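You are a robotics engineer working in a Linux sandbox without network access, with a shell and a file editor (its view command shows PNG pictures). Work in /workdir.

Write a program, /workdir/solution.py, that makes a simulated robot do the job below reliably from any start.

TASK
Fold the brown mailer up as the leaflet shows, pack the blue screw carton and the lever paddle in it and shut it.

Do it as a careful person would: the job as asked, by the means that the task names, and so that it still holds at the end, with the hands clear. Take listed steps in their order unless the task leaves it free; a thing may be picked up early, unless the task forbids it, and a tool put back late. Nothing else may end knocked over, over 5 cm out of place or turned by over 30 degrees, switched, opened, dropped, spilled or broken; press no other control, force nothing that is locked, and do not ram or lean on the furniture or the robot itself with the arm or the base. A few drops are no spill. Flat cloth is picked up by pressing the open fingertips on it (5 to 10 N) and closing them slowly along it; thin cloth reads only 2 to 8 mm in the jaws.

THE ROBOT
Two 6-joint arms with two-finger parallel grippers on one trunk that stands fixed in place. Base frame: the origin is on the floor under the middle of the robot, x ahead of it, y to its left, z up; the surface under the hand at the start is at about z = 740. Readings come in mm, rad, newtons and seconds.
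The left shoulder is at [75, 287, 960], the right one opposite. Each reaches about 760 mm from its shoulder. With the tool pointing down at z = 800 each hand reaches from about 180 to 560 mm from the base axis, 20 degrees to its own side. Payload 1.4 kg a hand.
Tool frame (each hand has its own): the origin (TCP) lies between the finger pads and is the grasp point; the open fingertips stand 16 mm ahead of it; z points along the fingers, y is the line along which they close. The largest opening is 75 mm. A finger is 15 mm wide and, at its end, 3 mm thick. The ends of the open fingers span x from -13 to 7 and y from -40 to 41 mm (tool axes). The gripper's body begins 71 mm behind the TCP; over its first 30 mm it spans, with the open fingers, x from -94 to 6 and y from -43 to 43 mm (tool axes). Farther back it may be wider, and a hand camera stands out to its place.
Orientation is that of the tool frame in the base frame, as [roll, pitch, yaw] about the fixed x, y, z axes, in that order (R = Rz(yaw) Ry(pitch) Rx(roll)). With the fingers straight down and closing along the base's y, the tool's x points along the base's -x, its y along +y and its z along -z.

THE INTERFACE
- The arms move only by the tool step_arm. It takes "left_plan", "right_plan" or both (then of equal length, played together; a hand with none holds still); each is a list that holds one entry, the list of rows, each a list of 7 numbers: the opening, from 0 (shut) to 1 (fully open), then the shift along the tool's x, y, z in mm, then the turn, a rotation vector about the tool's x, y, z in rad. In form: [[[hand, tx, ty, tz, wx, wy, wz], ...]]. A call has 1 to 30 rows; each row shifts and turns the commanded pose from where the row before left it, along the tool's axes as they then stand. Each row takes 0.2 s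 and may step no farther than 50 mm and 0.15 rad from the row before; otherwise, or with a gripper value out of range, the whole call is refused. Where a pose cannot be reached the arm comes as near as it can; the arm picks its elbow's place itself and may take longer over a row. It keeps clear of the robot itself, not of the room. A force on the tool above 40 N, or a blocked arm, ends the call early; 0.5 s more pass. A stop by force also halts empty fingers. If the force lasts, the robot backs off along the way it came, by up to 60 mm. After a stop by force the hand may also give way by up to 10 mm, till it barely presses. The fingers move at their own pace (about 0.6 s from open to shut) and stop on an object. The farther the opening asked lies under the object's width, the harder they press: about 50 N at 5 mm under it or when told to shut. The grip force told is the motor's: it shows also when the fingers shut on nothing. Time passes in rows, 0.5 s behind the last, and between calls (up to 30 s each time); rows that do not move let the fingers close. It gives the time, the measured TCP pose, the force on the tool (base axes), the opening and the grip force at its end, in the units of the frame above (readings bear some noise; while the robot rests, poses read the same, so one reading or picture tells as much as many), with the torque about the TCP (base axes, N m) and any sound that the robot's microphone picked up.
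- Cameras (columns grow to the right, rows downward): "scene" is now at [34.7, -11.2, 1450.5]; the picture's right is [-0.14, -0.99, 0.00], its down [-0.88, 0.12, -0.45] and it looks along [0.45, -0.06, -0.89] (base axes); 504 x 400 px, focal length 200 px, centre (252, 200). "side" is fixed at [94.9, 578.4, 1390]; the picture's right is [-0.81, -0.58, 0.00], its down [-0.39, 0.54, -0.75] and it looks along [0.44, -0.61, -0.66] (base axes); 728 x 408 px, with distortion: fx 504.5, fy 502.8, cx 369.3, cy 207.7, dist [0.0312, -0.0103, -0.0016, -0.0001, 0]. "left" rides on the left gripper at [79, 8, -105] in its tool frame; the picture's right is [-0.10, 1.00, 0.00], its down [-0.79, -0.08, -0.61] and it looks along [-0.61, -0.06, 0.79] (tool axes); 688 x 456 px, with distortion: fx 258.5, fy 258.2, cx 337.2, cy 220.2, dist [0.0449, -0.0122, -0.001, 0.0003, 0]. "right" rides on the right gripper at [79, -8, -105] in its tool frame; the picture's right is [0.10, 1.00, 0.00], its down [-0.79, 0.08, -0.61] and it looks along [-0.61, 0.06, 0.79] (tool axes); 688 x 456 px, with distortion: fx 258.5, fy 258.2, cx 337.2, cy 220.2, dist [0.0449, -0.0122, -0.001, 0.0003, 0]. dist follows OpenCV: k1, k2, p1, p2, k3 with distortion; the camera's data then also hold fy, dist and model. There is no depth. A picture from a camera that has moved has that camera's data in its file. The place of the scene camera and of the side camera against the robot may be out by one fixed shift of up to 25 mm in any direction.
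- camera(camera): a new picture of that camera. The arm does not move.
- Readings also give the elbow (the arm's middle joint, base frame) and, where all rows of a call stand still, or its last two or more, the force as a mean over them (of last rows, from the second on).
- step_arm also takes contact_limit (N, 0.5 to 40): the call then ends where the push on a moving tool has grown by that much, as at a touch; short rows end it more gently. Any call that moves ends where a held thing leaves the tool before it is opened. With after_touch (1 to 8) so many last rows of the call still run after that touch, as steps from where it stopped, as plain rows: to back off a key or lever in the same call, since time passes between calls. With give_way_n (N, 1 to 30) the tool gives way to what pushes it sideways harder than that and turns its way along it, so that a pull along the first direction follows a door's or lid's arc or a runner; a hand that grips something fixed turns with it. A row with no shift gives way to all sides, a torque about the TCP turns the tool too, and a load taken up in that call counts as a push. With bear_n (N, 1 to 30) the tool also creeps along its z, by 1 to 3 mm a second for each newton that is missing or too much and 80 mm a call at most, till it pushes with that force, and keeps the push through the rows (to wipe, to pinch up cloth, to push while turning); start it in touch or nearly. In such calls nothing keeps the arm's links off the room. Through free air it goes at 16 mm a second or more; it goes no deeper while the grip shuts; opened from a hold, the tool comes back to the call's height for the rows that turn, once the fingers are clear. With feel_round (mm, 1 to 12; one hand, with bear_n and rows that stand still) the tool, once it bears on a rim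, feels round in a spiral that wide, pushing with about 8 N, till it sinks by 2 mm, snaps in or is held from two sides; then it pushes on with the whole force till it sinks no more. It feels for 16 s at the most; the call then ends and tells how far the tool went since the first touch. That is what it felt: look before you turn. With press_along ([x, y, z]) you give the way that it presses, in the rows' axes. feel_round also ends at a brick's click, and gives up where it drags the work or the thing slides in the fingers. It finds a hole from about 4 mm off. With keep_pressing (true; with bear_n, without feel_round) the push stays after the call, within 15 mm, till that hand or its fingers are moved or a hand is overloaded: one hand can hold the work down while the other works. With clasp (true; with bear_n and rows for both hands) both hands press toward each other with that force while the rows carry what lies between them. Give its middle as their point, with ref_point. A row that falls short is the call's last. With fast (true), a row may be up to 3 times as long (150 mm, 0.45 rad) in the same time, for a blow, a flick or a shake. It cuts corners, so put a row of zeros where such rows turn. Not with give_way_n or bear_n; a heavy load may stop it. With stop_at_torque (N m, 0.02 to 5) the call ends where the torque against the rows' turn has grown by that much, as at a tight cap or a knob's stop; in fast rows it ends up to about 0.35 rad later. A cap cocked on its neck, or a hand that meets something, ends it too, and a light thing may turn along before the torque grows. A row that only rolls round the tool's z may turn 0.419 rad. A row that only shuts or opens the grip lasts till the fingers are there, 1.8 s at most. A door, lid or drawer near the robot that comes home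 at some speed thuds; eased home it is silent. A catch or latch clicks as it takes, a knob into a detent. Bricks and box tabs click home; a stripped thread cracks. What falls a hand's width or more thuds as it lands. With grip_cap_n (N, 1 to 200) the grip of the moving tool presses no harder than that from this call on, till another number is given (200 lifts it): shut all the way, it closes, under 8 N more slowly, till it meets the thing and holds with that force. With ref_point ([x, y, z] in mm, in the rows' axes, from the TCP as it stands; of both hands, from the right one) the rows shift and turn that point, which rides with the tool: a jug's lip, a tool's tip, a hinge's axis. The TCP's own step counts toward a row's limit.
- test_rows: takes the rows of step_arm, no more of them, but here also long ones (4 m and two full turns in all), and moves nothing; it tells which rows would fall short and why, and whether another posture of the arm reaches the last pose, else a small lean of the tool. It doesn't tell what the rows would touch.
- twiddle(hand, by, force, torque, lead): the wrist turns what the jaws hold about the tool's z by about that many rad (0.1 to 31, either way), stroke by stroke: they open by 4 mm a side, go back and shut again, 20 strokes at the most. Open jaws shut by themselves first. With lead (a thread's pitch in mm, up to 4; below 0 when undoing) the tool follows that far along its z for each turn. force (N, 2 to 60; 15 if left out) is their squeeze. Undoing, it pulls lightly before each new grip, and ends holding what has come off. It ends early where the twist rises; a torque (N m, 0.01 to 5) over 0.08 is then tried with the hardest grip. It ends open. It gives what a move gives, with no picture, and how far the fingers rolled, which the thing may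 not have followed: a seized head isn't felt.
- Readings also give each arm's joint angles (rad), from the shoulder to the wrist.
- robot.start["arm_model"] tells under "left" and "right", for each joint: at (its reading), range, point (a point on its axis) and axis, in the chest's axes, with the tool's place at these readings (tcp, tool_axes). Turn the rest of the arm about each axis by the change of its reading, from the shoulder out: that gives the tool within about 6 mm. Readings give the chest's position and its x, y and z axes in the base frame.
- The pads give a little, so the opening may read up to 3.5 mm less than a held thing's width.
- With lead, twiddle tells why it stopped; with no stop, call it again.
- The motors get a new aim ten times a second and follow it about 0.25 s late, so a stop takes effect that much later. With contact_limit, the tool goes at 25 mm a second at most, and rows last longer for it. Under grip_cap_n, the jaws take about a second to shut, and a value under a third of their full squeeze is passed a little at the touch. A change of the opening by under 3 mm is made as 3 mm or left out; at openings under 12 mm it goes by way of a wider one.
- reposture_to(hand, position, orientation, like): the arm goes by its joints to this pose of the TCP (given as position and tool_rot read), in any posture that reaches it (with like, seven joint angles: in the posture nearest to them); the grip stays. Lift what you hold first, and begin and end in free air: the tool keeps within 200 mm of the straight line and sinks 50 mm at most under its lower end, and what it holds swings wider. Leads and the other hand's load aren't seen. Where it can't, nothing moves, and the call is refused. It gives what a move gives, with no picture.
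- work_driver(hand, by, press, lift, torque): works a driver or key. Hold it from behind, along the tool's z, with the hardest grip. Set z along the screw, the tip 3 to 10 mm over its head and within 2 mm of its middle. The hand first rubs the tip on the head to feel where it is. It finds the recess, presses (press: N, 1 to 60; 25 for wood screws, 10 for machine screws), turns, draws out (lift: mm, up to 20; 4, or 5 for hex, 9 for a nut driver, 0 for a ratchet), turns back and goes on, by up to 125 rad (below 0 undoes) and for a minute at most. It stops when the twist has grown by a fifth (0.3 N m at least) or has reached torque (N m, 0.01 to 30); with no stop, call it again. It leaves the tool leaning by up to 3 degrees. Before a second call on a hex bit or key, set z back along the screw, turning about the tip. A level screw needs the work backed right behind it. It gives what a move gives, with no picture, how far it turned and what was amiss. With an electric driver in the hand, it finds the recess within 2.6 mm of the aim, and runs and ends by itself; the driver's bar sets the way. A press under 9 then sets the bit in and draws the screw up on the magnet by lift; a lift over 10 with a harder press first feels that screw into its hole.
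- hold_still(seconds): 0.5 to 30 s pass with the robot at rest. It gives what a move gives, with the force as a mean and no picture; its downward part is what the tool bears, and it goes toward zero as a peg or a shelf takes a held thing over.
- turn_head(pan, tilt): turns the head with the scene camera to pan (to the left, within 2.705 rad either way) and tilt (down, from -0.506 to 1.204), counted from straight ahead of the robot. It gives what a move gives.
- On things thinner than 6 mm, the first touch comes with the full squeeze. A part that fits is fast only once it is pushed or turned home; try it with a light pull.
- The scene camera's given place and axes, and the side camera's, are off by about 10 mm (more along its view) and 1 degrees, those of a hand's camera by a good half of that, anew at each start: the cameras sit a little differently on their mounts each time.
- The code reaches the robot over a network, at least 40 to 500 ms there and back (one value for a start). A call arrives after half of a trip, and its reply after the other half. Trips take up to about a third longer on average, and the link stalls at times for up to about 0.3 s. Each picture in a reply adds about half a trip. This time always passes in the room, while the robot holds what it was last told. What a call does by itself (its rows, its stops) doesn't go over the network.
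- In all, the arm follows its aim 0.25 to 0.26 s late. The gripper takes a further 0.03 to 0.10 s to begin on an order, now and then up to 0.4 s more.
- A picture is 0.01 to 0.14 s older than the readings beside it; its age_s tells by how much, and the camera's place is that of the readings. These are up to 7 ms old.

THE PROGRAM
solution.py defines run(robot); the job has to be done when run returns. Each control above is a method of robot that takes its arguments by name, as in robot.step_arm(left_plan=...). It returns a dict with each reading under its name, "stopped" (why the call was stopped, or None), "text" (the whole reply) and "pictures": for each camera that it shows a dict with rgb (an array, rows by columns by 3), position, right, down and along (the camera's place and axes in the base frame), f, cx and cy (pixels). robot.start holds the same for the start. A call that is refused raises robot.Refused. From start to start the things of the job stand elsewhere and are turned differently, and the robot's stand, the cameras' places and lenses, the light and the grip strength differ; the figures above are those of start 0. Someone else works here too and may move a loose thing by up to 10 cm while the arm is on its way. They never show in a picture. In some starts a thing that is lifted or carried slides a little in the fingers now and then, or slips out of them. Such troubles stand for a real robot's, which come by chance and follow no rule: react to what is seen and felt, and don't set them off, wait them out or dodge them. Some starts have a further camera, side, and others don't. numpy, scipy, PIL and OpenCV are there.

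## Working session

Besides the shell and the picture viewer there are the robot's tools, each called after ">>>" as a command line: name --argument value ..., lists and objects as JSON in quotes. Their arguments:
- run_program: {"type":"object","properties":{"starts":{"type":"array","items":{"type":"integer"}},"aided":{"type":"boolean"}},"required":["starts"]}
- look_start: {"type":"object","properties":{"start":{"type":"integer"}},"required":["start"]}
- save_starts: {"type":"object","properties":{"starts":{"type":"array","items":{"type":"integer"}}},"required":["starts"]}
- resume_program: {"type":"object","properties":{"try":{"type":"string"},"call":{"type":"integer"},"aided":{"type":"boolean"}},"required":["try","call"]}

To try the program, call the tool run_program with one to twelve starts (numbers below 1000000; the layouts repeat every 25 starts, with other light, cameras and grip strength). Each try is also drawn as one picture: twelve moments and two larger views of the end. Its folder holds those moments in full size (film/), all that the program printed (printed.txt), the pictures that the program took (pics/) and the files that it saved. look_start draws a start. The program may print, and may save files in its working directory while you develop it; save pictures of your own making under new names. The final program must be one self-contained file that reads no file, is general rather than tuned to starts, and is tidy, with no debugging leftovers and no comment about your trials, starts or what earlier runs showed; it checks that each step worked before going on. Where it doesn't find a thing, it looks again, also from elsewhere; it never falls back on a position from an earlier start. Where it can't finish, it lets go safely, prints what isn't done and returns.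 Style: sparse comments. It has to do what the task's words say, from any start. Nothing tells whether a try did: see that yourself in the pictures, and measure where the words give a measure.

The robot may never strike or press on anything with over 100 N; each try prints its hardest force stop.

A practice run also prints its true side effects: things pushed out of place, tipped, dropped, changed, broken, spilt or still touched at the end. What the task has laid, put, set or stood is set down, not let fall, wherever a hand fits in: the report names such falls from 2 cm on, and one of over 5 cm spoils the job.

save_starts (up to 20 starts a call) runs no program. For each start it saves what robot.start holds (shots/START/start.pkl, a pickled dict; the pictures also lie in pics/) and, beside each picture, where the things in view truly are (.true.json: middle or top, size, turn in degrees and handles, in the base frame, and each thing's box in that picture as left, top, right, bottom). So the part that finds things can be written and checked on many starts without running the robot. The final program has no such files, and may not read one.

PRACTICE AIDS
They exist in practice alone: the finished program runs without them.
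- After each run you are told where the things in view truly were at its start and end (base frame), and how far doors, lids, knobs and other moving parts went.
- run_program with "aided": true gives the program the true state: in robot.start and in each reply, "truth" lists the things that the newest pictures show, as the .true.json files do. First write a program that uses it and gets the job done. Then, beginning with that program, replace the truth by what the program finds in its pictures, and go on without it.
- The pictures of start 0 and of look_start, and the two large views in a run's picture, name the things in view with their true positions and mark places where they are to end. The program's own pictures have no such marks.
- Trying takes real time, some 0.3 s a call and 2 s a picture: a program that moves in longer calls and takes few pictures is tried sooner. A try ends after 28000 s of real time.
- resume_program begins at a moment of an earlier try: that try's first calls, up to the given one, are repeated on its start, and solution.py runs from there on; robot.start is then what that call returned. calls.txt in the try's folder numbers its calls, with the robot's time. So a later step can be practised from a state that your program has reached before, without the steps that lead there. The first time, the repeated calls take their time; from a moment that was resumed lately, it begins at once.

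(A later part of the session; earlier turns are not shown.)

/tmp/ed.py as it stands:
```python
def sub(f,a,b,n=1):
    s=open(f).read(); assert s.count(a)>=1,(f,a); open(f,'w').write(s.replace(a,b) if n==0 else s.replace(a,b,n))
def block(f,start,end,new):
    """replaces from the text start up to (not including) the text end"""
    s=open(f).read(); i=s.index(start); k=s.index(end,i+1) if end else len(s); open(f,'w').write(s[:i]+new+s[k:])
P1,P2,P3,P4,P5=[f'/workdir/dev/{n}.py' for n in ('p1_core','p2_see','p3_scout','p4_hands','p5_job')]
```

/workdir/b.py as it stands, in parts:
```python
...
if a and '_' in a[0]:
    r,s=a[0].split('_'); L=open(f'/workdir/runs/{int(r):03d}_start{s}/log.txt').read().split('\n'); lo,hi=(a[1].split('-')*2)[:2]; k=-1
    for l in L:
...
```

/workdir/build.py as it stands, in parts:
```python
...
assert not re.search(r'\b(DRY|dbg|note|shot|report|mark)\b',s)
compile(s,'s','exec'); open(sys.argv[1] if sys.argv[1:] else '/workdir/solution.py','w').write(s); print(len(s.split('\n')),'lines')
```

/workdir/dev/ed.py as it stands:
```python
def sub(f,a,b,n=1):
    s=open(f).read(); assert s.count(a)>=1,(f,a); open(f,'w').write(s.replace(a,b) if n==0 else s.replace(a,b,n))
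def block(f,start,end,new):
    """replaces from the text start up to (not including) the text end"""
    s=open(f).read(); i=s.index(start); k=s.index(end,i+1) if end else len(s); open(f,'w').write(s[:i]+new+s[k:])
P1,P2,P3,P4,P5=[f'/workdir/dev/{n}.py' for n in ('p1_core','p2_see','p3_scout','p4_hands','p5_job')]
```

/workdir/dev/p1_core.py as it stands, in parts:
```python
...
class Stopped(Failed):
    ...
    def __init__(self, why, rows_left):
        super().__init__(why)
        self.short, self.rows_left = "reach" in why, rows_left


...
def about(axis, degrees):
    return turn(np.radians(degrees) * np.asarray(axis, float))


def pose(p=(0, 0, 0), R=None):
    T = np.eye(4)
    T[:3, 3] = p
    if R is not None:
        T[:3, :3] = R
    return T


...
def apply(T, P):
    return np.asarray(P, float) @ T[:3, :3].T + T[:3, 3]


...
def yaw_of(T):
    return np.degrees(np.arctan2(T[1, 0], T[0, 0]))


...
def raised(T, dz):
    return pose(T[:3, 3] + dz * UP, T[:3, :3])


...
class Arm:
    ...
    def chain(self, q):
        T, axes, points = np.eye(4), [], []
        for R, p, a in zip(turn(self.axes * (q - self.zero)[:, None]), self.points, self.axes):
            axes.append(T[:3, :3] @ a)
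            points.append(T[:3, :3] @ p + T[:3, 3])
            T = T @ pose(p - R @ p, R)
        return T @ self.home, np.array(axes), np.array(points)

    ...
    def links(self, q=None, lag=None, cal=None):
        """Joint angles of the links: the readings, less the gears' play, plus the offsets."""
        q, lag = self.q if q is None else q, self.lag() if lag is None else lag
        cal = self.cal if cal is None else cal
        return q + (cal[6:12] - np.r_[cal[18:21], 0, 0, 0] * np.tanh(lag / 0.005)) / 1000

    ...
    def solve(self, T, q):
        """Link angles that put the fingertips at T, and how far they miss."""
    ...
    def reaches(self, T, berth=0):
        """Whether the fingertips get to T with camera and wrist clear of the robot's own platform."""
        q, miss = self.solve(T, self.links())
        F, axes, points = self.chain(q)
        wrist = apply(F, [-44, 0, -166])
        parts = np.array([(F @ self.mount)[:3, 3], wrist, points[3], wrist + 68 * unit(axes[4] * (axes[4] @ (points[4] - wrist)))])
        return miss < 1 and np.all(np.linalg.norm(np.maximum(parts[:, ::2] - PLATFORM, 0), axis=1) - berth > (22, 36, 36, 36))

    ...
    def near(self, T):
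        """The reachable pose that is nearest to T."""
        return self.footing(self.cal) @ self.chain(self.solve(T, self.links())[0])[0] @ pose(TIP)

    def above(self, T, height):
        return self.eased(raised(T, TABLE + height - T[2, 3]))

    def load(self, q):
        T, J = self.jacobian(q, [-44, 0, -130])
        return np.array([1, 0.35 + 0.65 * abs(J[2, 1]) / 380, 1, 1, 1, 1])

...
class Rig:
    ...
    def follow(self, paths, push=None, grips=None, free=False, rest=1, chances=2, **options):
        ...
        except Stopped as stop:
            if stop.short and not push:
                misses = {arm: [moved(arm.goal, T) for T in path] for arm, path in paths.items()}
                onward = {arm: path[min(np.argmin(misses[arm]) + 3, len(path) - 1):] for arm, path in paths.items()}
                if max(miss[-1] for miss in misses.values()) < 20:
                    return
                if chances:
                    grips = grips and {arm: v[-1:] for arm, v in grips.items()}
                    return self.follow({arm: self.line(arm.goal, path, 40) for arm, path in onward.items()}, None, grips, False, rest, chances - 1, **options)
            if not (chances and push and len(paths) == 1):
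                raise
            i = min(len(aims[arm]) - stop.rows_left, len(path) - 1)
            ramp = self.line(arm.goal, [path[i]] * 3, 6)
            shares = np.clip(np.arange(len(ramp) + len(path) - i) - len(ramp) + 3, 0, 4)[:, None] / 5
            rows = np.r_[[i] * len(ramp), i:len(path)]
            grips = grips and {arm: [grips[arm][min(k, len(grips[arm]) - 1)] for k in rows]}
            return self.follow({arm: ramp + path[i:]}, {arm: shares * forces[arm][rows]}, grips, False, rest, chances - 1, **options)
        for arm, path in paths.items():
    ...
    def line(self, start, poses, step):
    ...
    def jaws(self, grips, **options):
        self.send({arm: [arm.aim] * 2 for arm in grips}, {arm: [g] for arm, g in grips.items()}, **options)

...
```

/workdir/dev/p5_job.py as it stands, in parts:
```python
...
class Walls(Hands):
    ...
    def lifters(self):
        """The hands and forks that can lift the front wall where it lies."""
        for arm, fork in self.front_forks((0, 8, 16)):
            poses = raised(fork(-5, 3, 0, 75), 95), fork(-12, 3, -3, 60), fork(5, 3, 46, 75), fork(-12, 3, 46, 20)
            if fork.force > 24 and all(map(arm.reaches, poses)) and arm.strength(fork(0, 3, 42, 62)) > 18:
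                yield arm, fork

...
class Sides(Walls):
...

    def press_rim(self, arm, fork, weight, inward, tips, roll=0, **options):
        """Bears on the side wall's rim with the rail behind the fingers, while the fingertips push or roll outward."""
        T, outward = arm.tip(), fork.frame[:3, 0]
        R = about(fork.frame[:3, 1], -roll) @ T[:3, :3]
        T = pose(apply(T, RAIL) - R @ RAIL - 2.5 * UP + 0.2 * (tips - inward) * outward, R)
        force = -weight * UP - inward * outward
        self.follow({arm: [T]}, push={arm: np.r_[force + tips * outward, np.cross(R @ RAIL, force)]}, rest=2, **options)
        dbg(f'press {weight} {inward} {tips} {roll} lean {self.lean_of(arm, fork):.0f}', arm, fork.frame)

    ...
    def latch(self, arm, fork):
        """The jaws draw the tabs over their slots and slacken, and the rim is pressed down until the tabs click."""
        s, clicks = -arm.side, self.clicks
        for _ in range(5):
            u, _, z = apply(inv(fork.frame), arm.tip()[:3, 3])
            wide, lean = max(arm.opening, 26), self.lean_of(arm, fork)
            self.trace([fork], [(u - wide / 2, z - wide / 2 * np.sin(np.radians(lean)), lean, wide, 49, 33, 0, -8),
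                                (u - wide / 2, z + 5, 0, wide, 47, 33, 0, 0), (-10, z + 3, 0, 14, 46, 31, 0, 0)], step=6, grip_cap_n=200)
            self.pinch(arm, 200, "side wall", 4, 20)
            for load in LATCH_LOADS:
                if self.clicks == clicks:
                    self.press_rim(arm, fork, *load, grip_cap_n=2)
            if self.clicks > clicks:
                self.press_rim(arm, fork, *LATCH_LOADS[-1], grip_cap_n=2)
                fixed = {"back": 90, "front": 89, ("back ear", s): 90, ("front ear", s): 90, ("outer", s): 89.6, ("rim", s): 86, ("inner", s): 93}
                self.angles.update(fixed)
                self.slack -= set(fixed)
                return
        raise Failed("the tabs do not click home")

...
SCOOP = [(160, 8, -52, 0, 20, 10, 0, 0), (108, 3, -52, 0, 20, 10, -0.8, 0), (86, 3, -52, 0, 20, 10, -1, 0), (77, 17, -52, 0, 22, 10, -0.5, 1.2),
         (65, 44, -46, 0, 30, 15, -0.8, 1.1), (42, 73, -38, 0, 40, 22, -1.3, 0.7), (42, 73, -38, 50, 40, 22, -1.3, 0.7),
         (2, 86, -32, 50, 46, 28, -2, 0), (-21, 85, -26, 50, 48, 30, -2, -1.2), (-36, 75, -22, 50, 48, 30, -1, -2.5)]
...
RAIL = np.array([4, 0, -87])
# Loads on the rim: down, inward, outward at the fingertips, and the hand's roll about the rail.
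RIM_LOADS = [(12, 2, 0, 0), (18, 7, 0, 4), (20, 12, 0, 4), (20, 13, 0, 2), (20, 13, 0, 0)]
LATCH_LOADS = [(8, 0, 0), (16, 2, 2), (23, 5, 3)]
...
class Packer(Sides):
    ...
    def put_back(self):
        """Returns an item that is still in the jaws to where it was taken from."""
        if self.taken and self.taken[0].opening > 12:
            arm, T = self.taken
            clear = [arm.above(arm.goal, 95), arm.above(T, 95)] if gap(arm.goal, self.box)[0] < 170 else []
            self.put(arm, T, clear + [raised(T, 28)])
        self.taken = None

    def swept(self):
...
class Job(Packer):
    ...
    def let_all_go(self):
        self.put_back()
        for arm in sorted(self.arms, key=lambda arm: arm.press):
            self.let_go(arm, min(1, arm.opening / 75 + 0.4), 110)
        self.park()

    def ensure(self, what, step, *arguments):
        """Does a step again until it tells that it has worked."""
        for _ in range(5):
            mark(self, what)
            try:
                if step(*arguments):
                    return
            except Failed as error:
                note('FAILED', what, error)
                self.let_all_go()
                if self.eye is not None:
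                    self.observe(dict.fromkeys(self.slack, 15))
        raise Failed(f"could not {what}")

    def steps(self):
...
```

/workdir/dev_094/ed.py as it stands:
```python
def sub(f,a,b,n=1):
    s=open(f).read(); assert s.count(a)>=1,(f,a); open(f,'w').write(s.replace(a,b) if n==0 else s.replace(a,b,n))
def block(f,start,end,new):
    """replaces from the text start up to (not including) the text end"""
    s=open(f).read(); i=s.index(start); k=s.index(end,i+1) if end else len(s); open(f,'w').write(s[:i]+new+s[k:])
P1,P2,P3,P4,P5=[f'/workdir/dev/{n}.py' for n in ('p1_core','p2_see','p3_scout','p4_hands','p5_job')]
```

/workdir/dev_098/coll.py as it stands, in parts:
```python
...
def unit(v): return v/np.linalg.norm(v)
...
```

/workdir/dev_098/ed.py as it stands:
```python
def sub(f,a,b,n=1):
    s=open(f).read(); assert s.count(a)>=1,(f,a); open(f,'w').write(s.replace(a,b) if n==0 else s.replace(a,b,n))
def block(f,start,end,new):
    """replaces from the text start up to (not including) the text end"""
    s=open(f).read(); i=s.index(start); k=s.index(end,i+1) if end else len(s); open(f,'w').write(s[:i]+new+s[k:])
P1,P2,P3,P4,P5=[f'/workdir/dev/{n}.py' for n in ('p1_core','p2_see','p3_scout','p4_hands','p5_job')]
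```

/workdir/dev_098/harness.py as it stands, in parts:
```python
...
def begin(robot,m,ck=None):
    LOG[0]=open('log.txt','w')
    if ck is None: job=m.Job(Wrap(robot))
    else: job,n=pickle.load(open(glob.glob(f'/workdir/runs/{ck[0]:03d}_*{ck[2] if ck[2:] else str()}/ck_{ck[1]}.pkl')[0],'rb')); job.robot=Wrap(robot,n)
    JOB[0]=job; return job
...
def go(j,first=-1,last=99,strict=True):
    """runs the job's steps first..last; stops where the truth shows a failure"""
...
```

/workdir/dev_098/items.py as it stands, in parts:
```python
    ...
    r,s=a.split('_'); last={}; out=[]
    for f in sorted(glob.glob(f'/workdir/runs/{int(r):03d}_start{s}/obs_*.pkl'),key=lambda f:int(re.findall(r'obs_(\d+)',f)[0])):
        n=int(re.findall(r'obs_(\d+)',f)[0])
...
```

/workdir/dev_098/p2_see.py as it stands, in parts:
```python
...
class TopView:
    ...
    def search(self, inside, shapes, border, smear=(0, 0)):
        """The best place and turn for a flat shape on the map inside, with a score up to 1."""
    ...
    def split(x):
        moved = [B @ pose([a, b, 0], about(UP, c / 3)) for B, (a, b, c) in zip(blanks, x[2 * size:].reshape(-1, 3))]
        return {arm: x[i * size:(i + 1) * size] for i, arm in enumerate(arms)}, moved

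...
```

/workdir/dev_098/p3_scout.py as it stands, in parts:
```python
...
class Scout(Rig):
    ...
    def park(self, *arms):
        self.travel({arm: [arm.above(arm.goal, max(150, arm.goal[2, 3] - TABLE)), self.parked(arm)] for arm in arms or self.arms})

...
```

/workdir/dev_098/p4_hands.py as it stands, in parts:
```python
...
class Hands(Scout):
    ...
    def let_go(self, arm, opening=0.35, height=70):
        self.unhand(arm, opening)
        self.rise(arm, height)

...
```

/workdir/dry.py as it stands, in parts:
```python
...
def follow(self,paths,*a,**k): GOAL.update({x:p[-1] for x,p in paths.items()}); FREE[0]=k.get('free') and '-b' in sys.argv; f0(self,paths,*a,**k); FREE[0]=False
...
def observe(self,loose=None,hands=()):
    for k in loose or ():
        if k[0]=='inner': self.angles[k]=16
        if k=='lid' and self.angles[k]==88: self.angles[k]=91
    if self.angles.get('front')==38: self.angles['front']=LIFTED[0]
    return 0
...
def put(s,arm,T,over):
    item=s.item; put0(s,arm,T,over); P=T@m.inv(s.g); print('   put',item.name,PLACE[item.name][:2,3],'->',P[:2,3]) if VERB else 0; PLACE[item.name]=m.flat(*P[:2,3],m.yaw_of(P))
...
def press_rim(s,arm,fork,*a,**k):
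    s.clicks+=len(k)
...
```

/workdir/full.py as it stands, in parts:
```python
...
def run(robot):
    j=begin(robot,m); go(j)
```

```bash
cd /workdir && cat dry.py; sed -n 95,106p runs/100_start19/calls.txt | cut -c1-300
```

```text
"""offline reach / clearance check of the whole job on the saved layouts"""
import sys,pickle,traceback; sys.path.insert(0,'/workdir/dev')
import numpy as np, harness, coll, glob, json
m=harness.load(); harness.DRY[0]=True
def truth(k):
    T={}
    for f in glob.glob(f'/workdir/shots/{k}/pics/*.true.json'):
        d=json.load(open(f)); d=d if isinstance(d,list) else d.get('things',d)
        for t in d: T[t['name']]=t
    return T
EDGES={}
class Dry:
    Refused=Exception
    def __getattr__(s,k): return lambda **kw:{}
GOAL={}; ROWS=[0]; SEEN=set()
def send(self,aims,grips=None,**o):
    worst=[]; hits=[(99,)]
    for i in range(max(map(len,aims.values()))):
        for arm,q in aims.items():
            arm.aim=q[min(i,len(q)-1)]
            if grips and arm in grips: arm.grip=grips[arm][min(i,len(grips[arm])-1)]; arm.opening=75*arm.grip
        L,R=self.arms; worst.append(coll.clear(L,L.aim,L.grip,R,R.aim,R.grip))
        if FREE[0] and self.box is not None and self.slack:
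            for arm in aims: hits.append(coll.to_box(m,arm,arm.aim,arm.grip,self.box,self.angles,rmin=0))
    w=np.min(worst,0); ROWS[0]+=len(worst)+4
    where=' '.join(f'{f.name}:{f.lineno}' for f in traceback.extract_stack() if ('p3' in f.filename or 'p4' in f.filename or 'p5' in f.filename) and f.name!='ensure')
    if w.min()<LIMIT and where not in SEEN: SEEN.add(where); print('  !! clearance arms/platform',w,where)
    h=min(hits,key=lambda h:h[0])
    if h[0]<BOXLIM and where+'b' not in SEEN: SEEN.add(where+'b'); print('  !! mailer',h,where)
    for arm,q in aims.items(): arm.q=arm.solve(GOAL.get(arm,arm.goal),q[-1])[0]-arm.cal[6:12]/1000
LIMIT=0; FREE=[False]; BOXLIM=6
f0=m.Rig.follow
def follow(self,paths,*a,**k): GOAL.update({x:p[-1] for x,p in paths.items()}); FREE[0]=k.get('free') and '-b' in sys.argv; f0(self,paths,*a,**k); FREE[0]=False
m.Rig.follow=follow; m.Rig.send=send; m.Rig.take=lambda s,r:r; m.Rig.look=lambda s,a=None:None
def observe(self,loose=None,hands=()):
    for k in loose or ():
        if k[0]=='inner': self.angles[k]=16
        if k=='lid' and self.angles[k]==88: self.angles[k]=91
    if self.angles.get('front')==38: self.angles['front']=LIFTED[0]
    return 0
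m.Scout.observe=observe; m.Scout.scene=lambda s:None
PLACE={}
m.Scout.find_item=lambda s,item:(s.park(),s.places.update(PLACE),PLACE[item.name])[2]
m.search_item=lambda p,item,x,y:PLACE[item.name]
pick0,put0=m.Packer.pick,m.Packer.put
def pick(s,item,*a):
    s.item=item; r=pick0(s,item,*a); s.g=r[1]; return r
def put(s,arm,T,over):
    item=s.item; put0(s,arm,T,over); P=T@m.inv(s.g); print('   put',item.name,PLACE[item.name][:2,3],'->',P[:2,3]) if VERB else 0; PLACE[item.name]=m.flat(*P[:2,3],m.yaw_of(P))
m.Packer.pick,m.Packer.put=pick,put
LIFTED=[60]; lift0=m.Hands.lift
def lift(s,arm,fork,length,tops):
    if length==64.9: LIFTED[0]=32; print('   front lift',arm.name,fork.way,fork.pitch,round(fork.force),tops)
    return lift0(s,arm,fork,length,tops)
m.Hands.lift=lift
FILL=[0]
def filled(s): return 1000*sum(m.gap(P,s.box)[0]<70 for P in PLACE.values())
m.Packer.filled=filled
l0=m.Sides.press_rim
def press_rim(s,arm,fork,*a,**k):
    s.clicks+=len(k)
m.Sides.press_rim=press_rim
def recover(s): raise SystemError
m.Job.recover=recover
VERB=True
if not VERB or '-q' in sys.argv: m.note=lambda *a:a[0]=='shove' and harness.note('  ',*a); VERB=False
for k in [int(a) for a in sys.argv[1:] if a.isdigit()] or range(25):
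    S=pickle.load(open(f'/workdir/shots/{k}/start.pkl','rb')); T=truth(k); r=Dry(); r.start=S; j=m.Job(r); ROWS[0]=0; SEEN.clear(); GOAL.clear()
    for arm in j.arms: arm.q=np.array(S[arm.name+'_joint angles'])[m.JOINTS]; arm.aim=arm.q.copy(); arm.goal=arm.tip()
    b=T['brown mailer']; j.box=m.flat(*b['centre'][:2],b['yaw'])
    p=m.Picture(S['pictures']['scene']); p.place=m.flat(*b['centre'][:2],b['yaw'])@m.inv(m.fit_mailer([p],j.box,{}, {},20,[0],(40,25,15,8,4)).box)@p.place; j.edge,j.sides=m.table_edges(p)
    for item,n in ((m.CARTON,'blue screw carton'),(m.PADDLE,'lever paddle')): PLACE[item.name]=m.flat(*T[n]['centre'][:2],T[n]['yaw'])
    print('layout',k,'edge',j.edge,b['centre'][:2],m.wrap(b['yaw']+90))
    what='survey'; m.STATIONS=[] if '-s' in sys.argv else m.STATIONS
    try:
        j.park()
        for arm in j.arms:
            for dx,dy,*st in m.STATIONS: j.travel({arm:j.viewpoint(arm,m.apply(j.box,[0,50,0])+[dx,arm.side*dy,0],*st)})
            j.park(arm)
        for what,step,*a in j.steps()[2:10 if '-s' in sys.argv else 99]:
            for n in range(4):
                if step(*a): break
            else: print('  !! never done',what)
    except Exception as e:
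        print('  !! Failed',what,repr(e),' '.join(f'{f.name}:{f.lineno}' for f in traceback.extract_tb(e.__traceback__)[1:]))
    if VERB: print('  robot s',ROWS[0]*.2)
95 202.7 s step_arm
96 205.7 s step_arm
97 207.4 s step_arm
98 210.1 s step_arm
99 213.0 s step_arm
100 214.3 s step_arm
101 215.8 s step_arm
102 217.2 s step_arm
103 219.6 s step_arm
104 221.2 s step_arm
105 222.7 s step_arm
106 224.2 s step_arm
```

```bash
cd /workdir && cat dev/coll.py | head -50; cat > /tmp/a.py <<'E'
import sys,pickle; sys.path.insert(0,'/workdir/dev')
import numpy as np, harness
m=harness.load()
j,n=pickle.load(open('/workdir/runs/100_start19/ck_84.pkl','rb'))
print(j.box[:3,3],m.yaw_of(j.box),j.edge)
def clear(arm,q):
    F,axes,points=arm.chain(q)
    wrist=m.apply(F,[-44,0,-166])
    parts=np.array([(F@arm.mount)[:3,3],wrist,points[3],wrist+68*m.unit(axes[4]*(axes[4]@(points[4]-wrist)))])
    return np.round(np.linalg.norm(np.maximum(parts[:,::2]-m.PLATFORM,0),axis=1)-(22,36,36,36)),np.round(parts[:,::2]).tolist()
for arm,fork in j.lifters():
    print(arm.name,fork.way,fork.pitch,fork.force,fork.frame[:3,3])
    for a in ((-5,3,0,75),(0,3,38,75),(0,3,38,44),(0,3,15,75)):
        T=fork(*a); q=arm.solve(T,arm.links())[0]; print('   ',a,*clear(arm,q))
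    break
print([(a.name,f.way,f.pitch) for a,f in j.lifters()])
j,n=pickle.load(open('/workdir/runs/100_start19/ck_106.pkl','rb'))
print(clear(j.left,j.left.q), j.left.tip()[:3,3], j.left.q, j.left.cal)
E
python /tmp/a.py; ls runs/100_start19 runs/100_start19/film
```

```text
"""dev only: rough sphere model of the arms"""
import numpy as np
S=np.array([[3,1.5,1.5,11,5,1],[3,-4,3,-4,8,1],[3,-8,5,-22,12,1],[3,-28,5,-25,9,1],[3,-5,12,-50,13,1],[3,-45,10,-48,15,1],[3,-80,12,-52,14,1],
 [3,-10,26,-85,17,0],[3,-78,26,-85,17,0],[3,-44,22,-85,20,0],[3,-44,0,-115,28,0],[3,-44,0,-145,28,0],[3,84,0,-112,15,0],[3,45,0,-114,8,0],[3,15,0,-114,8,0],
 [2,5,0,-1,34,0],[1,70,3,9,31,0],[1,67,0,-31,31,0],[0,1,19,6,34,0],[0,0,10,-61,24,0],[0,0,0,-131,24,0],[0,0,16,-235,42,0]],float)
LK=S[:,0].astype(int)
def unit(v): return v/np.linalg.norm(v)
def frames(a,q):
    T,ax,pt=a.chain(q); c=T[:3,:3]@[-44,0,-166]+T[:3,3]; x=ax[4]*np.sign(ax[4]@(pt[4]-c))
    def F(o,z,x):
        z=unit(z); x=unit(x-z*(x@z)); M=np.eye(4); M[:3,:3]=np.array([x,np.cross(z,x),z]).T; M[:3,3]=o; return M
    u=np.cross(x,ax[3])
    return np.array([F(pt[3],pt[3]-pt[2],np.cross(ax[3],pt[3]-pt[2])),F(c,u*np.sign(u@(c-pt[3])),x),F(c,T[:3,2],x),T])
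def balls(a,q,g):
    F=frames(a,q)[LK]; out=[]
    for s in (1,-1):
        p=S[:,1:4]*[1,s,1]+s*g*37.5*S[:,5:6]*[0,1,0]; out.append(np.einsum('sij,sj->si',F[:,:3,:3],p)+F[:,:3,3])
    return np.concatenate(out),np.r_[S[:,4],S[:,4]]
def clear(L,qL,gL,R,qR,gR):
    (a,r),(b,_)=balls(L,qL,gL),balls(R,qR,gR)
    p=np.r_[a,b]; d=np.stack([p[:,0]-170,np.abs(p[:,2]-850)-35],-1)
    return (np.linalg.norm(a[:,None]-b[None],axis=-1)-r[:,None]-r).min(),(np.linalg.norm(np.maximum(d,0),axis=-1)-np.r_[r,r]).min()
_P={}
def panel_points(m):
    import cv2
    if not _P:
        for n,(_,_,_,poly) in m.PANELS.items():
            poly=np.array(poly,float); pts=[a+(b-a)*t for a,b in zip(poly,np.roll(poly,-1,0)) for t in np.linspace(0,1,2+int(np.linalg.norm(b-a)/5))]
            lo,hi=poly.min(0),poly.max(0)
            pts+=[(x,y) for x in np.arange(lo[0],hi[0],8) for y in np.arange(lo[1],hi[1],8) if cv2.pointPolygonTest(poly.astype(np.float32),(float(x),float(y)),False)>0]
            _P[n]=np.c_[np.array(pts),np.full(len(pts),1.5)]
    return _P
def to_box(m,arm,q,g,box,angles,rmin=11,skip=()):
    """least clearance of the hand's bigger spheres to the panels: (mm, panel, sphere index)"""
    b,r=balls(arm,q,g); b=m.apply(arm.footing(arm.cal),b); idx=np.nonzero(r>=rmin)[0]; best=(1e9,)
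    for n,T in m.folded(angles).items():
        if n in skip or n[0] in skip: continue
        d=np.linalg.norm(m.apply(box@T,panel_points(m)[n])[:,None]-b[idx],axis=-1).min(0)-r[idx]-1.5
        if d.min()<best[0]: best=(round(float(d.min())),n,int(idx[d.argmin()]%len(S)))
    return best
def to_table(arm,q,g):
    b,r=balls(arm,q,g); return round(float((b[:,2]-r)[r>=8].min()-740))
[347.1 -75.2 740. ] -66.50458744403477 203.0
left 1 0 25 [271.4 -42.7 741.5]
    (-5, 3, 0, 75) [13. 50. 99. 77.] [[205.0, 865.0], [248.0, 926.0], [248.0, 1000.0], [277.0, 926.0]]
    (0, 3, 38, 75) [ 83. 149. 179. 190.] [[275.0, 858.0], [354.0, 910.0], [364.0, 983.0], [396.0, 896.0]]
    (0, 3, 38, 44) [ 94. 159. 186. 203.] [[286.0, 848.0], [365.0, 900.0], [376.0, 973.0], [409.0, 885.0]]
    (0, 3, 15, 75) [ 39.  88. 128. 121.] [[231.0, 869.0], [288.0, 929.0], [289.0, 1003.0], [323.0, 927.0]]
[('left', 1, 0), ('left', 1, 8), ('left', 1, 8), ('left', 1, 16), ('left', 1, 16)]
(array([ 3., 40., 92., 65.]), [[195.0, 862.0], [237.0, 924.0], [237.0, 999.0], [265.0, 926.0]]) [233.4 -59.2 740.3] [1.2 0.9 1.5 0.8 1.6 0. ] [ 11.7   0.8   1.3   5.8   0.5  -3.6  -0.4   3.9   5.4   2.8   1.1 -14.4   1.8  -6.8  -4.4  -4.7  -4.3  11.    3.1   1.8  -1.2]
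runs/100_start19:
calls.txt
ck_0.pkl
ck_106.pkl
ck_3.pkl
ck_43.pkl
ck_63.pkl
ck_78.pkl
ck_80.pkl
ck_82.pkl
ck_84.pkl
film
film.png
log.txt
obs_42.pkl
obs_63.pkl
obs_86.pkl
pics
printed.txt
sheet0.jpg
solution.py

runs/100_start19/film:
00_0s.png
01_19s.png
02_42s.png
03_68s.png
04_84s.png
05_96s.png
06_117s.png
07_134s.png
08_155s.png
09_172s.png
10_196s.png
11_225s.png
```

```bash
cd /workdir && cp -r dev dev_100 && cd dev && cat > /tmp/e.py <<'E'
from ed import *
sub(P5,'''    def press_rim(self, arm, fork, weight, inward, tips, roll=0, **options):
        """Bears on the side wall's rim with the rail behind the fingers, while the fingertips push or roll outward."""
        T, outward = arm.tip(), fork.frame[:3, 0]
        R = about(fork.frame[:3, 1], -roll) @ T[:3, :3]
''','''    def press_rim(self, arm, fork, weight, inward, tips, lean=None, **options):
        """Bears on the side wall's rim with the rail behind the fingers, while the fingertips push or roll outward."""
        T, outward = arm.tip(), fork.frame[:3, 0]
        R = (T if lean is None else fork(0, 0, lean, 0, 50))[:3, :3]
''')
sub(P5,"{tips} {roll} lean","{tips} {lean} lean")
block(P5,"         (65, 44, -46, 0, 30, 15","RAIL =",'''         (65, 44, -46, 0, 30, 15, -0.8, 1.1), (42, 73, -40, 0, 38, 22, -1.3, 0.7), (42, 73, -40, 64, 38, 22, -1.3, 0.7),
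         (-4, 86, -44, 64, 42, 27, -2, 0), (-24, 85, -35, 60, 46, 30, -2, -1.2), (-38, 75, -25, 52, 48, 30, -1, -2.2)]
CURL = [(-39, 55, -22, 50, 49, 31, -0.5, -2.5), (-40, 34, -21, 50, 50, 33, -0.5, -2)]
''')
sub(P5,"and the hand's roll about the rail.","and the fingers' lean.")
sub(P5,"RIM_LOADS = [(12, 2, 0, 0), (18, 7, 0, 4), (20, 12, 0, 4), (20, 13, 0, 2), (20, 13, 0, 0)]","RIM_LOADS = [(12, 3, 0, -21), (18, 8, 0, -18), (20, 12, 0, -15), (20, 12, 0, -14)]")
sub(P5,"(u - wide / 2, z + 5, 0, wide, 47, 33, 0, 0), (-10, z + 3, 0, 14, 46, 31, 0, 0)], step=6, grip_cap_n=200)",
 "(u - wide / 2, max(z + 5, 21), 0, wide, 47, 33, 0, 0), (-10, max(z + 3, 19), 0, 14, 46, 31, 0, 0)],\n                       step=6, grip_cap_n=200)")
sub(P5,"all(map(arm.reaches, poses)) and","all(arm.reaches(T, 18) for T in poses) and")
sub(P5,'''        if self.taken and self.taken[0].opening > 12:
            arm, T = self.taken
            clear = [arm.above(arm.goal, 95), arm.above(T, 95)] if gap(arm.goal, self.box)[0] < 170 else []
            self.put(arm, T, clear + [raised(T, 28)])
        self.taken = None
''','''        if self.taken:
            (arm, T), self.taken = self.taken, None
            self.jaws({arm: 0})
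            if arm.opening > 12:
                clear = [arm.above(arm.goal, 95), arm.above(T, 95)] if gap(arm.goal, self.box)[0] < 170 else []
                self.put(arm, T, clear + [raised(T, 28)])
''')
sub(P5,'''        self.put_back()
        for arm in sorted(self.arms, key=lambda arm: arm.press):
            self.let_go(arm, min(1, arm.opening / 75 + 0.4), 110)
        self.park()
''','''        with suppress(Failed):
            self.put_back()
        for arm in sorted(self.arms, key=lambda arm: arm.press):
            with suppress(Failed):
                self.let_go(arm, min(1, arm.opening / 75 + 0.4), 110)
        for arm in self.arms:
            with suppress(Failed):
                self.park(arm)
''')
sub(P5,'''                if self.eye is not None:
                    self.observe(dict.fromkeys(self.slack, 15))
''','''                if self.eye is not None:
                    with suppress(Failed):
                        self.observe(dict.fromkeys(self.slack, 15))
''')
sub(P1,'''self.short, self.rows_left = "reach" in why, rows_left''','''self.short, self.cramped, self.rows_left = "reach" in why, "body" in why, rows_left''')
sub(P1,'''                    return self.follow({arm: self.line(arm.goal, path, 40) for arm, path in onward.items()}, None, grips, False, rest, chances - 1, **options)
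''','''                    detour = {arm: [arm.near(pose([25, 0, 10]) @ arm.goal)] * (stop.cramped and arm.name in str(stop)) for arm in paths}
                    paths = {arm: self.line(arm.goal, detour[arm] + path, 40) for arm, path in onward.items()}
                    return self.follow(paths, None, grips, False, rest, chances - 1, **options)
''')
E
python /tmp/e.py; cd ..; (python dry.py -q 0 1 2 3 4 5 6 7 8 9 10 11 12 > /tmp/d1.txt &  python dry.py -q 13 14 15 16 17 18 19 20 21 22 23 24 > /tmp/d2.txt; wait); cat /tmp/d1.txt /tmp/d2.txt | cut -c1-170
```

```text
layout 0 edge 242.0 [409.0, -14.0] 30.0
   front lift left 1 8 25 (32, 42, 40, 38)
layout 1 edge 239.0 [423.0, -30.0] 19.0
   shove right [144.  86.   0.] [ 555.8 -151.4  740. ] [525.6 -20.8 740. ] [ 0.5  0.1 -0.9] -> [382.1  66. ] 28.0
   front lift left 1 0 25 (32, 42, 40, 38)
layout 2 edge 239.0 [396.0, -123.0] -14.0
   front lift right -1 8 25 (32, 42, 40, 38)
layout 3 edge 293.0 [449.0, -89.0] 11.0
   shove right [144.  86.   0.] [ 563.6 -227.7  740. ] [544.7 -54.8 740. ] [ 0.5  0.1 -0.9] -> [409.3  44.3] 23.0
   front lift left 1 8 25 (32, 42, 40, 38)
layout 4 edge 242.0 [449.0, -25.0] -43.0
   front lift right -1 8 25 (32, 42, 40, 38)
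layout 5 edge 194.0 [333.0, 52.0] 26.0
  !! clearance arms/platform [188.5 -11.3] 
  !! clearance arms/platform [130.9  -7.3] park:36
   front lift left 1 0 25 (32, 42, 40, 38)
layout 6 edge 296.0 [440.0, 163.0] -129.0
   front lift left -1 0 25 (32, 42, 40, 38)
layout 7 edge 245.0 [423.0, -167.0] 65.0
   front lift right 1 8 25 (32, 42, 40, 38)
layout 8 edge 242.0 [426.0, -13.0] 11.0
   shove right [144.  86.   0.] [ 540.6 -151.7  740. ] [531.7 -38.  740. ] [ 0.3  0.1 -0.9] -> [404.5  71.3] 18.5
   front lift left 1 8 25 (32, 42, 40, 38)
layout 9 edge 188.0 [405.0, -69.0] -92.0
   front lift right -1 0 25 (32, 42, 40, 38)
layout 10 edge 293.0 [544.0, -71.0] -134.0
   shove left [ 108. -121.    0.] [560.1 101.1 740. ] [395.3  52.9 740. ] [ 0.3 -0.1 -0.9] -> [468.5 -91.9] -104.9
   shove right [-144.   86.    0.] [ 599.1 -215.6  740. ] [ 525.8 -144.3  740. ] [ 0.5  0.1 -0.9] -> [393.9 -40.6] -97.3
   shove left [  50.  -124.4    0. ] [362. 103. 740.] [346.4  62.3 740. ] [ 0.  0. -1.] -> [387.9 -65.2] -93.9
   front lift right -1 0 25 (32, 42, 40, 38)
layout 11 edge 293.0 [441.0, 53.0] 36.0
   front lift left 1 8 25 (32, 42, 40, 38)
layout 12 edge 293.0 [435.0, 82.0] -13.0
   shove left [-144.   86.    0.] [554.3 216.6 740. ] [529.4  44.4 740. ] [ 0.3 -0.1 -0.9] -> [390.7 -49.8] -25.0
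   front lift right -1 0 25 (32, 42, 40, 38)
layout 13 edge 197.0 [447.0, -45.0] -55.0
   front lift right -1 0 25 (32, 42, 40, 38)
layout 14 edge 239.0 [422.0, 19.0] -19.0
   front lift right -1 16 25 (32, 42, 40, 38)
layout 15 edge 194.0 [395.0, 48.0] 34.0
   front lift left 1 0 25 (32, 42, 40, 38)
layout 16 edge 239.0 [402.0, -59.0] 26.0
   front lift left 1 16 25 (32, 42, 40, 38)
layout 17 edge 194.0 [357.0, -41.0] 39.0
   front lift left 1 0 25 (32, 42, 40, 38)
layout 18 edge 293.0 [464.0, 69.0] 12.0
   shove left [-200.    55.5    0. ] [490.4 279.1 740. ] [325.9 228.5 740. ] [ 0.  0. -1.] -> [417.2  42.1] 41.6
   front lift left 1 0 25 (32, 42, 40, 38)
layout 19 edge 191.0 [338.0, -75.0] 23.0
  !! clearance arms/platform [192.   -1.6] 
   front lift left 1 0 25 (32, 42, 40, 38)
  !! clearance arms/platform [218.7  -4.2] stand_front:89 lift:71 plant:84
  !! clearance arms/platform [240.4  -1.2] stand_front:89 lift:71 plant:85
  !! clearance arms/platform [258.1  -7.3] stand_front:89 lift:75 stroke:114 spread:105
layout 20 edge 194.0 [371.0, 19.0] -31.0
   front lift right -1 0 25 (32, 42, 40, 38)
layout 21 edge 335.0 [474.0, -111.0] -8.0
   shove right [200.   55.5   0. ] [ 515.  -318.7  740. ] [ 371.7 -266.8  740. ] [ 0.2 -0.  -1. ] -> [438.5 -70.3] -34.3
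   front lift right -1 0 25 (32, 42, 40, 38)
layout 22 edge 287.0 [512.0, -150.0] -119.0
   shove right [-144.   86.    0.] [ 608.5 -301.8  740. ] [ 515.5 -156.6  740. ] [ 0.5 -0.  -0.9] -> [399.7 -35.2] -105.5
   front lift left -1 16 25 (32, 42, 40, 38)
layout 23 edge 293.0 [434.0, 96.0] -40.0
   shove left [-230.5    0.     0. ] [591.2 283.3 740. ] [586.3 112.  740. ] [ 0.5 -0.  -0.9] -> [394.8 -16.2] -56.2
   front lift right -1 0 25 (32, 42, 40, 38)
layout 24 edge 242.0 [446.0, -204.0] 54.0
   front lift right 1 16 25 (32, 42, 40, 38)
```

```bash
cd /workdir && sed -i 's/arm.reaches(T, 18) for T in poses/arm.reaches(T, 32) for T in poses/' dev/p5_job.py && (python dry.py -q -s 5 9 13 15 0 2 14 > /tmp/d1.txt &  python dry.py -q -s 17 19 20 16 24 7 4 > /tmp/d2.txt; wait); cat /tmp/d1.txt /tmp/d2.txt | cut -c1-170
```

```text
layout 5 edge 194.0 [333.0, 52.0] 26.0
   front lift left 1 0 25 (32, 42, 40, 38)
layout 9 edge 188.0 [405.0, -69.0] -92.0
   front lift right -1 0 25 (32, 42, 40, 38)
layout 13 edge 197.0 [447.0, -45.0] -55.0
   front lift right -1 0 25 (32, 42, 40, 38)
layout 15 edge 194.0 [395.0, 48.0] 34.0
   front lift left 1 0 25 (32, 42, 40, 38)
layout 0 edge 242.0 [409.0, -14.0] 30.0
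   front lift left 1 8 25 (32, 42, 40, 38)
layout 2 edge 239.0 [396.0, -123.0] -14.0
   front lift right -1 8 25 (32, 42, 40, 38)
layout 14 edge 239.0 [422.0, 19.0] -19.0
   front lift right -1 16 25 (32, 42, 40, 38)
layout 17 edge 194.0 [357.0, -41.0] 39.0
   front lift left 1 0 25 (32, 42, 40, 38)
layout 19 edge 191.0 [338.0, -75.0] 23.0
   shove right [144.  86.   0.] [ 478.9 -186.8  740. ] [498.6 -15.9 740. ] [ 0.3  0.1 -0.9] -> [333.4  13.2] 49.2
   front lift left 1 0 25 (32, 42, 40, 38)
layout 20 edge 194.0 [371.0, 19.0] -31.0
   front lift right -1 0 25 (32, 42, 40, 38)
layout 16 edge 239.0 [402.0, -59.0] 26.0
   front lift left 1 16 25 (32, 42, 40, 38)
layout 24 edge 242.0 [446.0, -204.0] 54.0
   front lift right 1 16 25 (32, 42, 40, 38)
layout 7 edge 245.0 [423.0, -167.0] 65.0
   front lift right 1 8 25 (32, 42, 40, 38)
layout 4 edge 242.0 [449.0, -25.0] -43.0
   front lift right -1 8 25 (32, 42, 40, 38)
```

```bash
cd /workdir && cat > mres.py <<'E'
"""mres.py RUN_START:CALL:FIRST[-LAST] ... : a stub that resumes any of these moments (told apart by the robot's time)"""
import sys,re
table={}
for a in sys.argv[1:]:
    rs,call,steps=a.split(':'); r,s=rs.split('_'); lo,hi=(steps.split('-')+['99'])[:2]
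    L=open(f'/workdir/runs/{int(r):03d}_start{s}/log.txt').read()
    t=float(re.search(rf'^== .* call {call} t ([\d.]+)',L,re.M)[1]); table[t]=((int(r),int(call),f'start{s}'),float(lo),float(hi))
src=open('/workdir/full.py').read().replace("j=begin(robot,m); go(j)",f"T={table}; ck,lo,hi=T[min(T,key=lambda t:abs(t-robot.start['time_s']))]; j=begin(robot,m,ck); go(j,lo,hi)")
open('/workdir/solution.py','w').write(src); print(table)
E
grep -n "^== roll" runs/100_start18/log.txt runs/100_start16/log.txt | head -12; python mres.py 100_18:309:11-11 100_16:291:11-11 100_18:355:11-11 100_19:84:1-4; cat solution.py
```

```text
runs/100_start18/log.txt:130:== roll the right side call 248 t 511.1
runs/100_start18/log.txt:161:== roll the left side call 309 t 630.1
runs/100_start18/log.txt:183:== roll the left side call 355 t 714.2
runs/100_start18/log.txt:197:== roll the left side call 380 t 767.4
runs/100_start18/log.txt:210:== roll the left side call 404 t 817.4
runs/100_start18/log.txt:223:== roll the left side call 428 t 867.8
runs/100_start16/log.txt:126:== roll the right side call 229 t 468.8
runs/100_start16/log.txt:157:== roll the left side call 291 t 583.9
runs/100_start16/log.txt:178:== roll the left side call 330 t 656.9
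{630.1: ((100, 309, 'start18'), 11.0, 11.0), 583.9: ((100, 291, 'start16'), 11.0, 11.0), 714.2: ((100, 355, 'start18'), 11.0, 11.0), 174.3: ((100, 84, 'start19'), 1.0, 4.0)}
import sys; sys.path.insert(0,'/workdir/dev')
from harness import *
m=load(); globals().update({k:v for k,v in m.__dict__.items() if k[0]!='_'})
@guard
def run(robot):
    T={630.1: ((100, 309, 'start18'), 11.0, 11.0), 583.9: ((100, 291, 'start16'), 11.0, 11.0), 714.2: ((100, 355, 'start18'), 11.0, 11.0), 174.3: ((100, 84, 'start19'), 1.0, 4.0)}; ck,lo,hi=T[min(T,key=lambda t:abs(t-robot.start['time_s']))]; j=begin(robot,m,ck); go(j,lo,hi)
```

>>> resume_program --try "100_start18" --call 309 --aided true

```text
start 18: the program ran to its end; ended at 888 s after 143 calls; force stops 1, the hardest at 40 N; side effects: none; picture: runs/101_start18/film.png
truly, at the start (base frame, mm): brown mailer middle [464.0, 69.0, 741.0], turned -78.0 degrees; blue screw carton middle [563.0, 434.0, 750.0], turned 68.0 degrees; brown mailer inside top [468.0, 70.0, 743.0], turned -78.0 degrees; lever paddle middle [475.0, -302.0, 748.0], turned -13.0 degrees; brown mailer left front ear middle [355.0, 164.0, 741.0], turned to -0.0 degrees (shut 90.0, open 0.0); brown mailer left wall top middle [431.0, 228.0, 741.0], turned to 0.0 degrees (shut 90.0, open 0.0); brown mailer left outer wall middle [438.0, 193.0, 741.0], turned to -0.0 degrees (shut 90.0, open 0.0); brown mailer left inner wall middle [424.0, 262.0, 741.0], turned to 0.0 degrees (shut 90.0, open 0.0); brown mailer front wall middle [377.0, 51.0, 741.0], turned to 0.0 degrees (shut 90.0, open 0.0); brown mailer left back ear middle [527.0, 200.0, 741.0], turned to 0.0 degrees (shut 90.0, open 0.0); brown mailer back wall middle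 [551.0, 87.0, 741.0], turned to -0.0 degrees (shut 90.0, open 0.0); brown mailer right front ear middle [401.0, -61.0, 741.0], turned to -0.0 degrees (shut 90.0, open 0.0); brown mailer left lid wing middle [615.0, 209.0, 741.0], turned to 0.0 degrees (shut 90.0, open 0.0); brown mailer right outer wall middle [489.0, -54.0, 741.0], turned to -0.0 degrees (shut 90.0, open 0.0); brown mailer lid middle [637.0, 105.0, 741.0], turned to -0.0 degrees (shut 90.0, open 0.0); brown mailer right back ear middle [573.0, -26.0, 741.0], turned to 0.0 degrees (shut 90.0, open 0.0)
truly, at the end (base frame, mm): brown mailer middle [386.0, 13.0, 741.0], turned -90.0 degrees; blue screw carton middle [563.0, 434.0, 750.0], turned 68.0 degrees; brown mailer inside top [390.0, 13.0, 743.0], turned -90.0 degrees; lever paddle middle [384.0, -454.0, 748.0], turned 0.0 degrees; brown mailer left wall top middle [385.0, 103.0, 807.0], turned to 90.1 degrees (shut 90.0, open 0.0); brown mailer left lid wing middle [465.0, 120.0, 857.0], turned to 0.2 degrees (shut 90.0, open 0.0); brown mailer left front ear middle [353.0, 103.0, 773.0], turned to 89.5 degrees (shut 90.0, open 0.0); brown mailer left outer wall middle [385.0, 106.0, 774.0], turned to 89.6 degrees (shut 90.0, open 0.0); brown mailer right lid wing middle [466.0, -93.0, 857.0], turned to 0.1 degrees (shut 90.0, open 0.0); brown mailer left inner wall middle [385.0, 99.0, 775.0], turned to 89.3 degrees (shut 90.0, open 0.0); brown mailer right wall top middle [386.0, -77.0, 807.0], turned to 85.2 degrees (shut 90.0, open 0.0); brown mailer right front ear middle [355.0, -78.0, 773.0], turned to 89.5 degrees (shut 90.0, open 0.0); brown mailer left back ear middle [417.0, 103.0, 773.0], turned to 89.5 degrees (shut 90.0, open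 0.0); brown mailer right outer wall middle [386.0, -81.0, 774.0], turned to 89.6 degrees (shut 90.0, open 0.0); brown mailer right inner wall middle [386.0, -74.0, 775.0], turned to 94.1 degrees (shut 90.0, open 0.0); brown mailer right back ear middle [418.0, -77.0, 773.0], turned to 89.5 degrees (shut 90.0, open 0.0)
truly, parts that move: brown mailer left front ear turns from 90 (shut) to 0 (open) degrees: -0 at the start, -68.5 to 152.4 on the way, 89.5 at the end; brown mailer left wall top turns from 90 (shut) to 0 (open) degrees: 0 at the start, -1.9 to 98.9 on the way, 90.1 at the end; brown mailer left outer wall turns from 90 (shut) to 0 (open) degrees: -0 at the start, -0.5 to 90.6 on the way, 89.6 at the end; brown mailer left inner wall turns from 90 (shut) to 0 (open) degrees: 0 at the start, -0.2 to 109.8 on the way, 89.3 at the end; brown mailer front wall turns from 90 (shut) to 0 (open) degrees: 0 at the start, 0 to 158.1 on the way, 89 at the end; brown mailer left back ear turns from 90 (shut) to 0 (open) degrees: 0 at the start, -41.3 to 169.8 on the way, 89.5 at the end; brown mailer back wall turns from 90 (shut) to 0 (open) degrees: -0 at the start, -0 to 150.5 on the way, 89 at the end; brown mailer right front ear turns from 90 (shut) to 0 (open) degrees: -0 at the start, -62.2 to 156.3 on the way, 89.5 at the end
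```

>>> resume_program --try "100_start16" --call 291 --aided true

```text
start 16: the program ran to its end; ended at 666 s after 45 calls; force stops 0; side effects: none; picture: runs/102_start16/film.png
truly, at the start (base frame, mm): brown mailer middle [402.0, -59.0, 741.0], turned -64.0 degrees; blue screw carton middle [438.0, 294.0, 750.0], turned 100.0 degrees; brown mailer inside top [406.0, -57.0, 743.0], turned -64.0 degrees; lever paddle middle [338.0, -378.0, 748.0], turned 148.0 degrees; brown mailer left inner wall middle [315.0, 118.0, 741.0], turned to 0.0 degrees (shut 90.0, open 0.0); brown mailer right front ear middle [375.0, -201.0, 741.0], turned to -0.0 degrees (shut 90.0, open 0.0); brown mailer left wall top middle [330.0, 86.0, 741.0], turned to 0.0 degrees (shut 90.0, open 0.0)
truly, at the end (base frame, mm): brown mailer middle [392.0, -1.0, 741.0], turned -91.0 degrees; blue screw carton middle [387.0, 456.0, 750.0], turned 180.0 degrees; brown mailer inside top [396.0, -2.0, 743.0], turned -91.0 degrees; lever paddle middle [338.0, -378.0, 748.0], turned 148.0 degrees; brown mailer right lid wing middle [468.0, -109.0, 858.0], turned to 0.1 degrees (shut 90.0, open 0.0); brown mailer left lid wing middle [471.0, 103.0, 858.0], turned to 0.1 degrees (shut 90.0, open 0.0); brown mailer right wall top middle [391.0, -92.0, 807.0], turned to 88.5 degrees (shut 90.0, open 0.0); brown mailer left wall top middle [393.0, 89.0, 807.0], turned to 89.3 degrees (shut 90.0, open 0.0); brown mailer left front ear middle [362.0, 89.0, 773.0], turned to 89.5 degrees (shut 90.0, open 0.0); brown mailer right front ear middle [359.0, -91.0, 773.0], turned to 89.5 degrees (shut 90.0, open 0.0); brown mailer right outer wall middle [391.0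, -95.0, 774.0], turned to 89.6 degrees (shut 90.0, open 0.0); brown mailer left outer wall middle [394.0, 92.0, 774.0], turned to 89.6 degrees (shut 90.0, open 0.0); brown mailer right inner wall middle [391.0, -88.0, 775.0], turned to 90.9 degrees (shut 90.0, open 0.0); brown mailer left inner wall middle [393.0, 85.0, 775.0], turned to 90.1 degrees (shut 90.0, open 0.0); brown mailer right back ear middle [423.0, -92.0, 773.0], turned to 89.5 degrees (shut 90.0, open 0.0); brown mailer left back ear middle [425.0, 88.0, 773.0], turned to 89.5 degrees (shut 90.0, open 0.0)
truly, parts that move: brown mailer left inner wall turns from 90 (shut) to 0 (open) degrees: 0 at the start, 0 to 110.7 on the way, 90.1 at the end; brown mailer right front ear turns from 90 (shut) to 0 (open) degrees: -0 at the start, -63.4 to 156.2 on the way, 89.5 at the end; brown mailer left wall top turns from 90 (shut) to 0 (open) degrees: 0 at the start, -0.3 to 99 on the way, 89.3 at the end; brown mailer right inner wall turns from 90 (shut) to 0 (open) degrees: 0 at the start, 0 to 125.4 on the way, 90.9 at the end; brown mailer right wall top turns from 90 (shut) to 0 (open) degrees: 0 at the start, -1.5 to 90.4 on the way, 88.5 at the end; brown mailer right outer wall turns from 90 (shut) to 0 (open) degrees: -0 at the start, -0.1 to 90.5 on the way, 89.6 at the end; brown mailer front wall turns from 90 (shut) to 0 (open) degrees: 0 at the start, 0 to 158.7 on the way, 89.1 at the end; brown mailer left back ear turns from 90 (shut) to 0 (open) degrees: 0 at the start, -27.9 to 172 on the way, 89.5 at the end
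```

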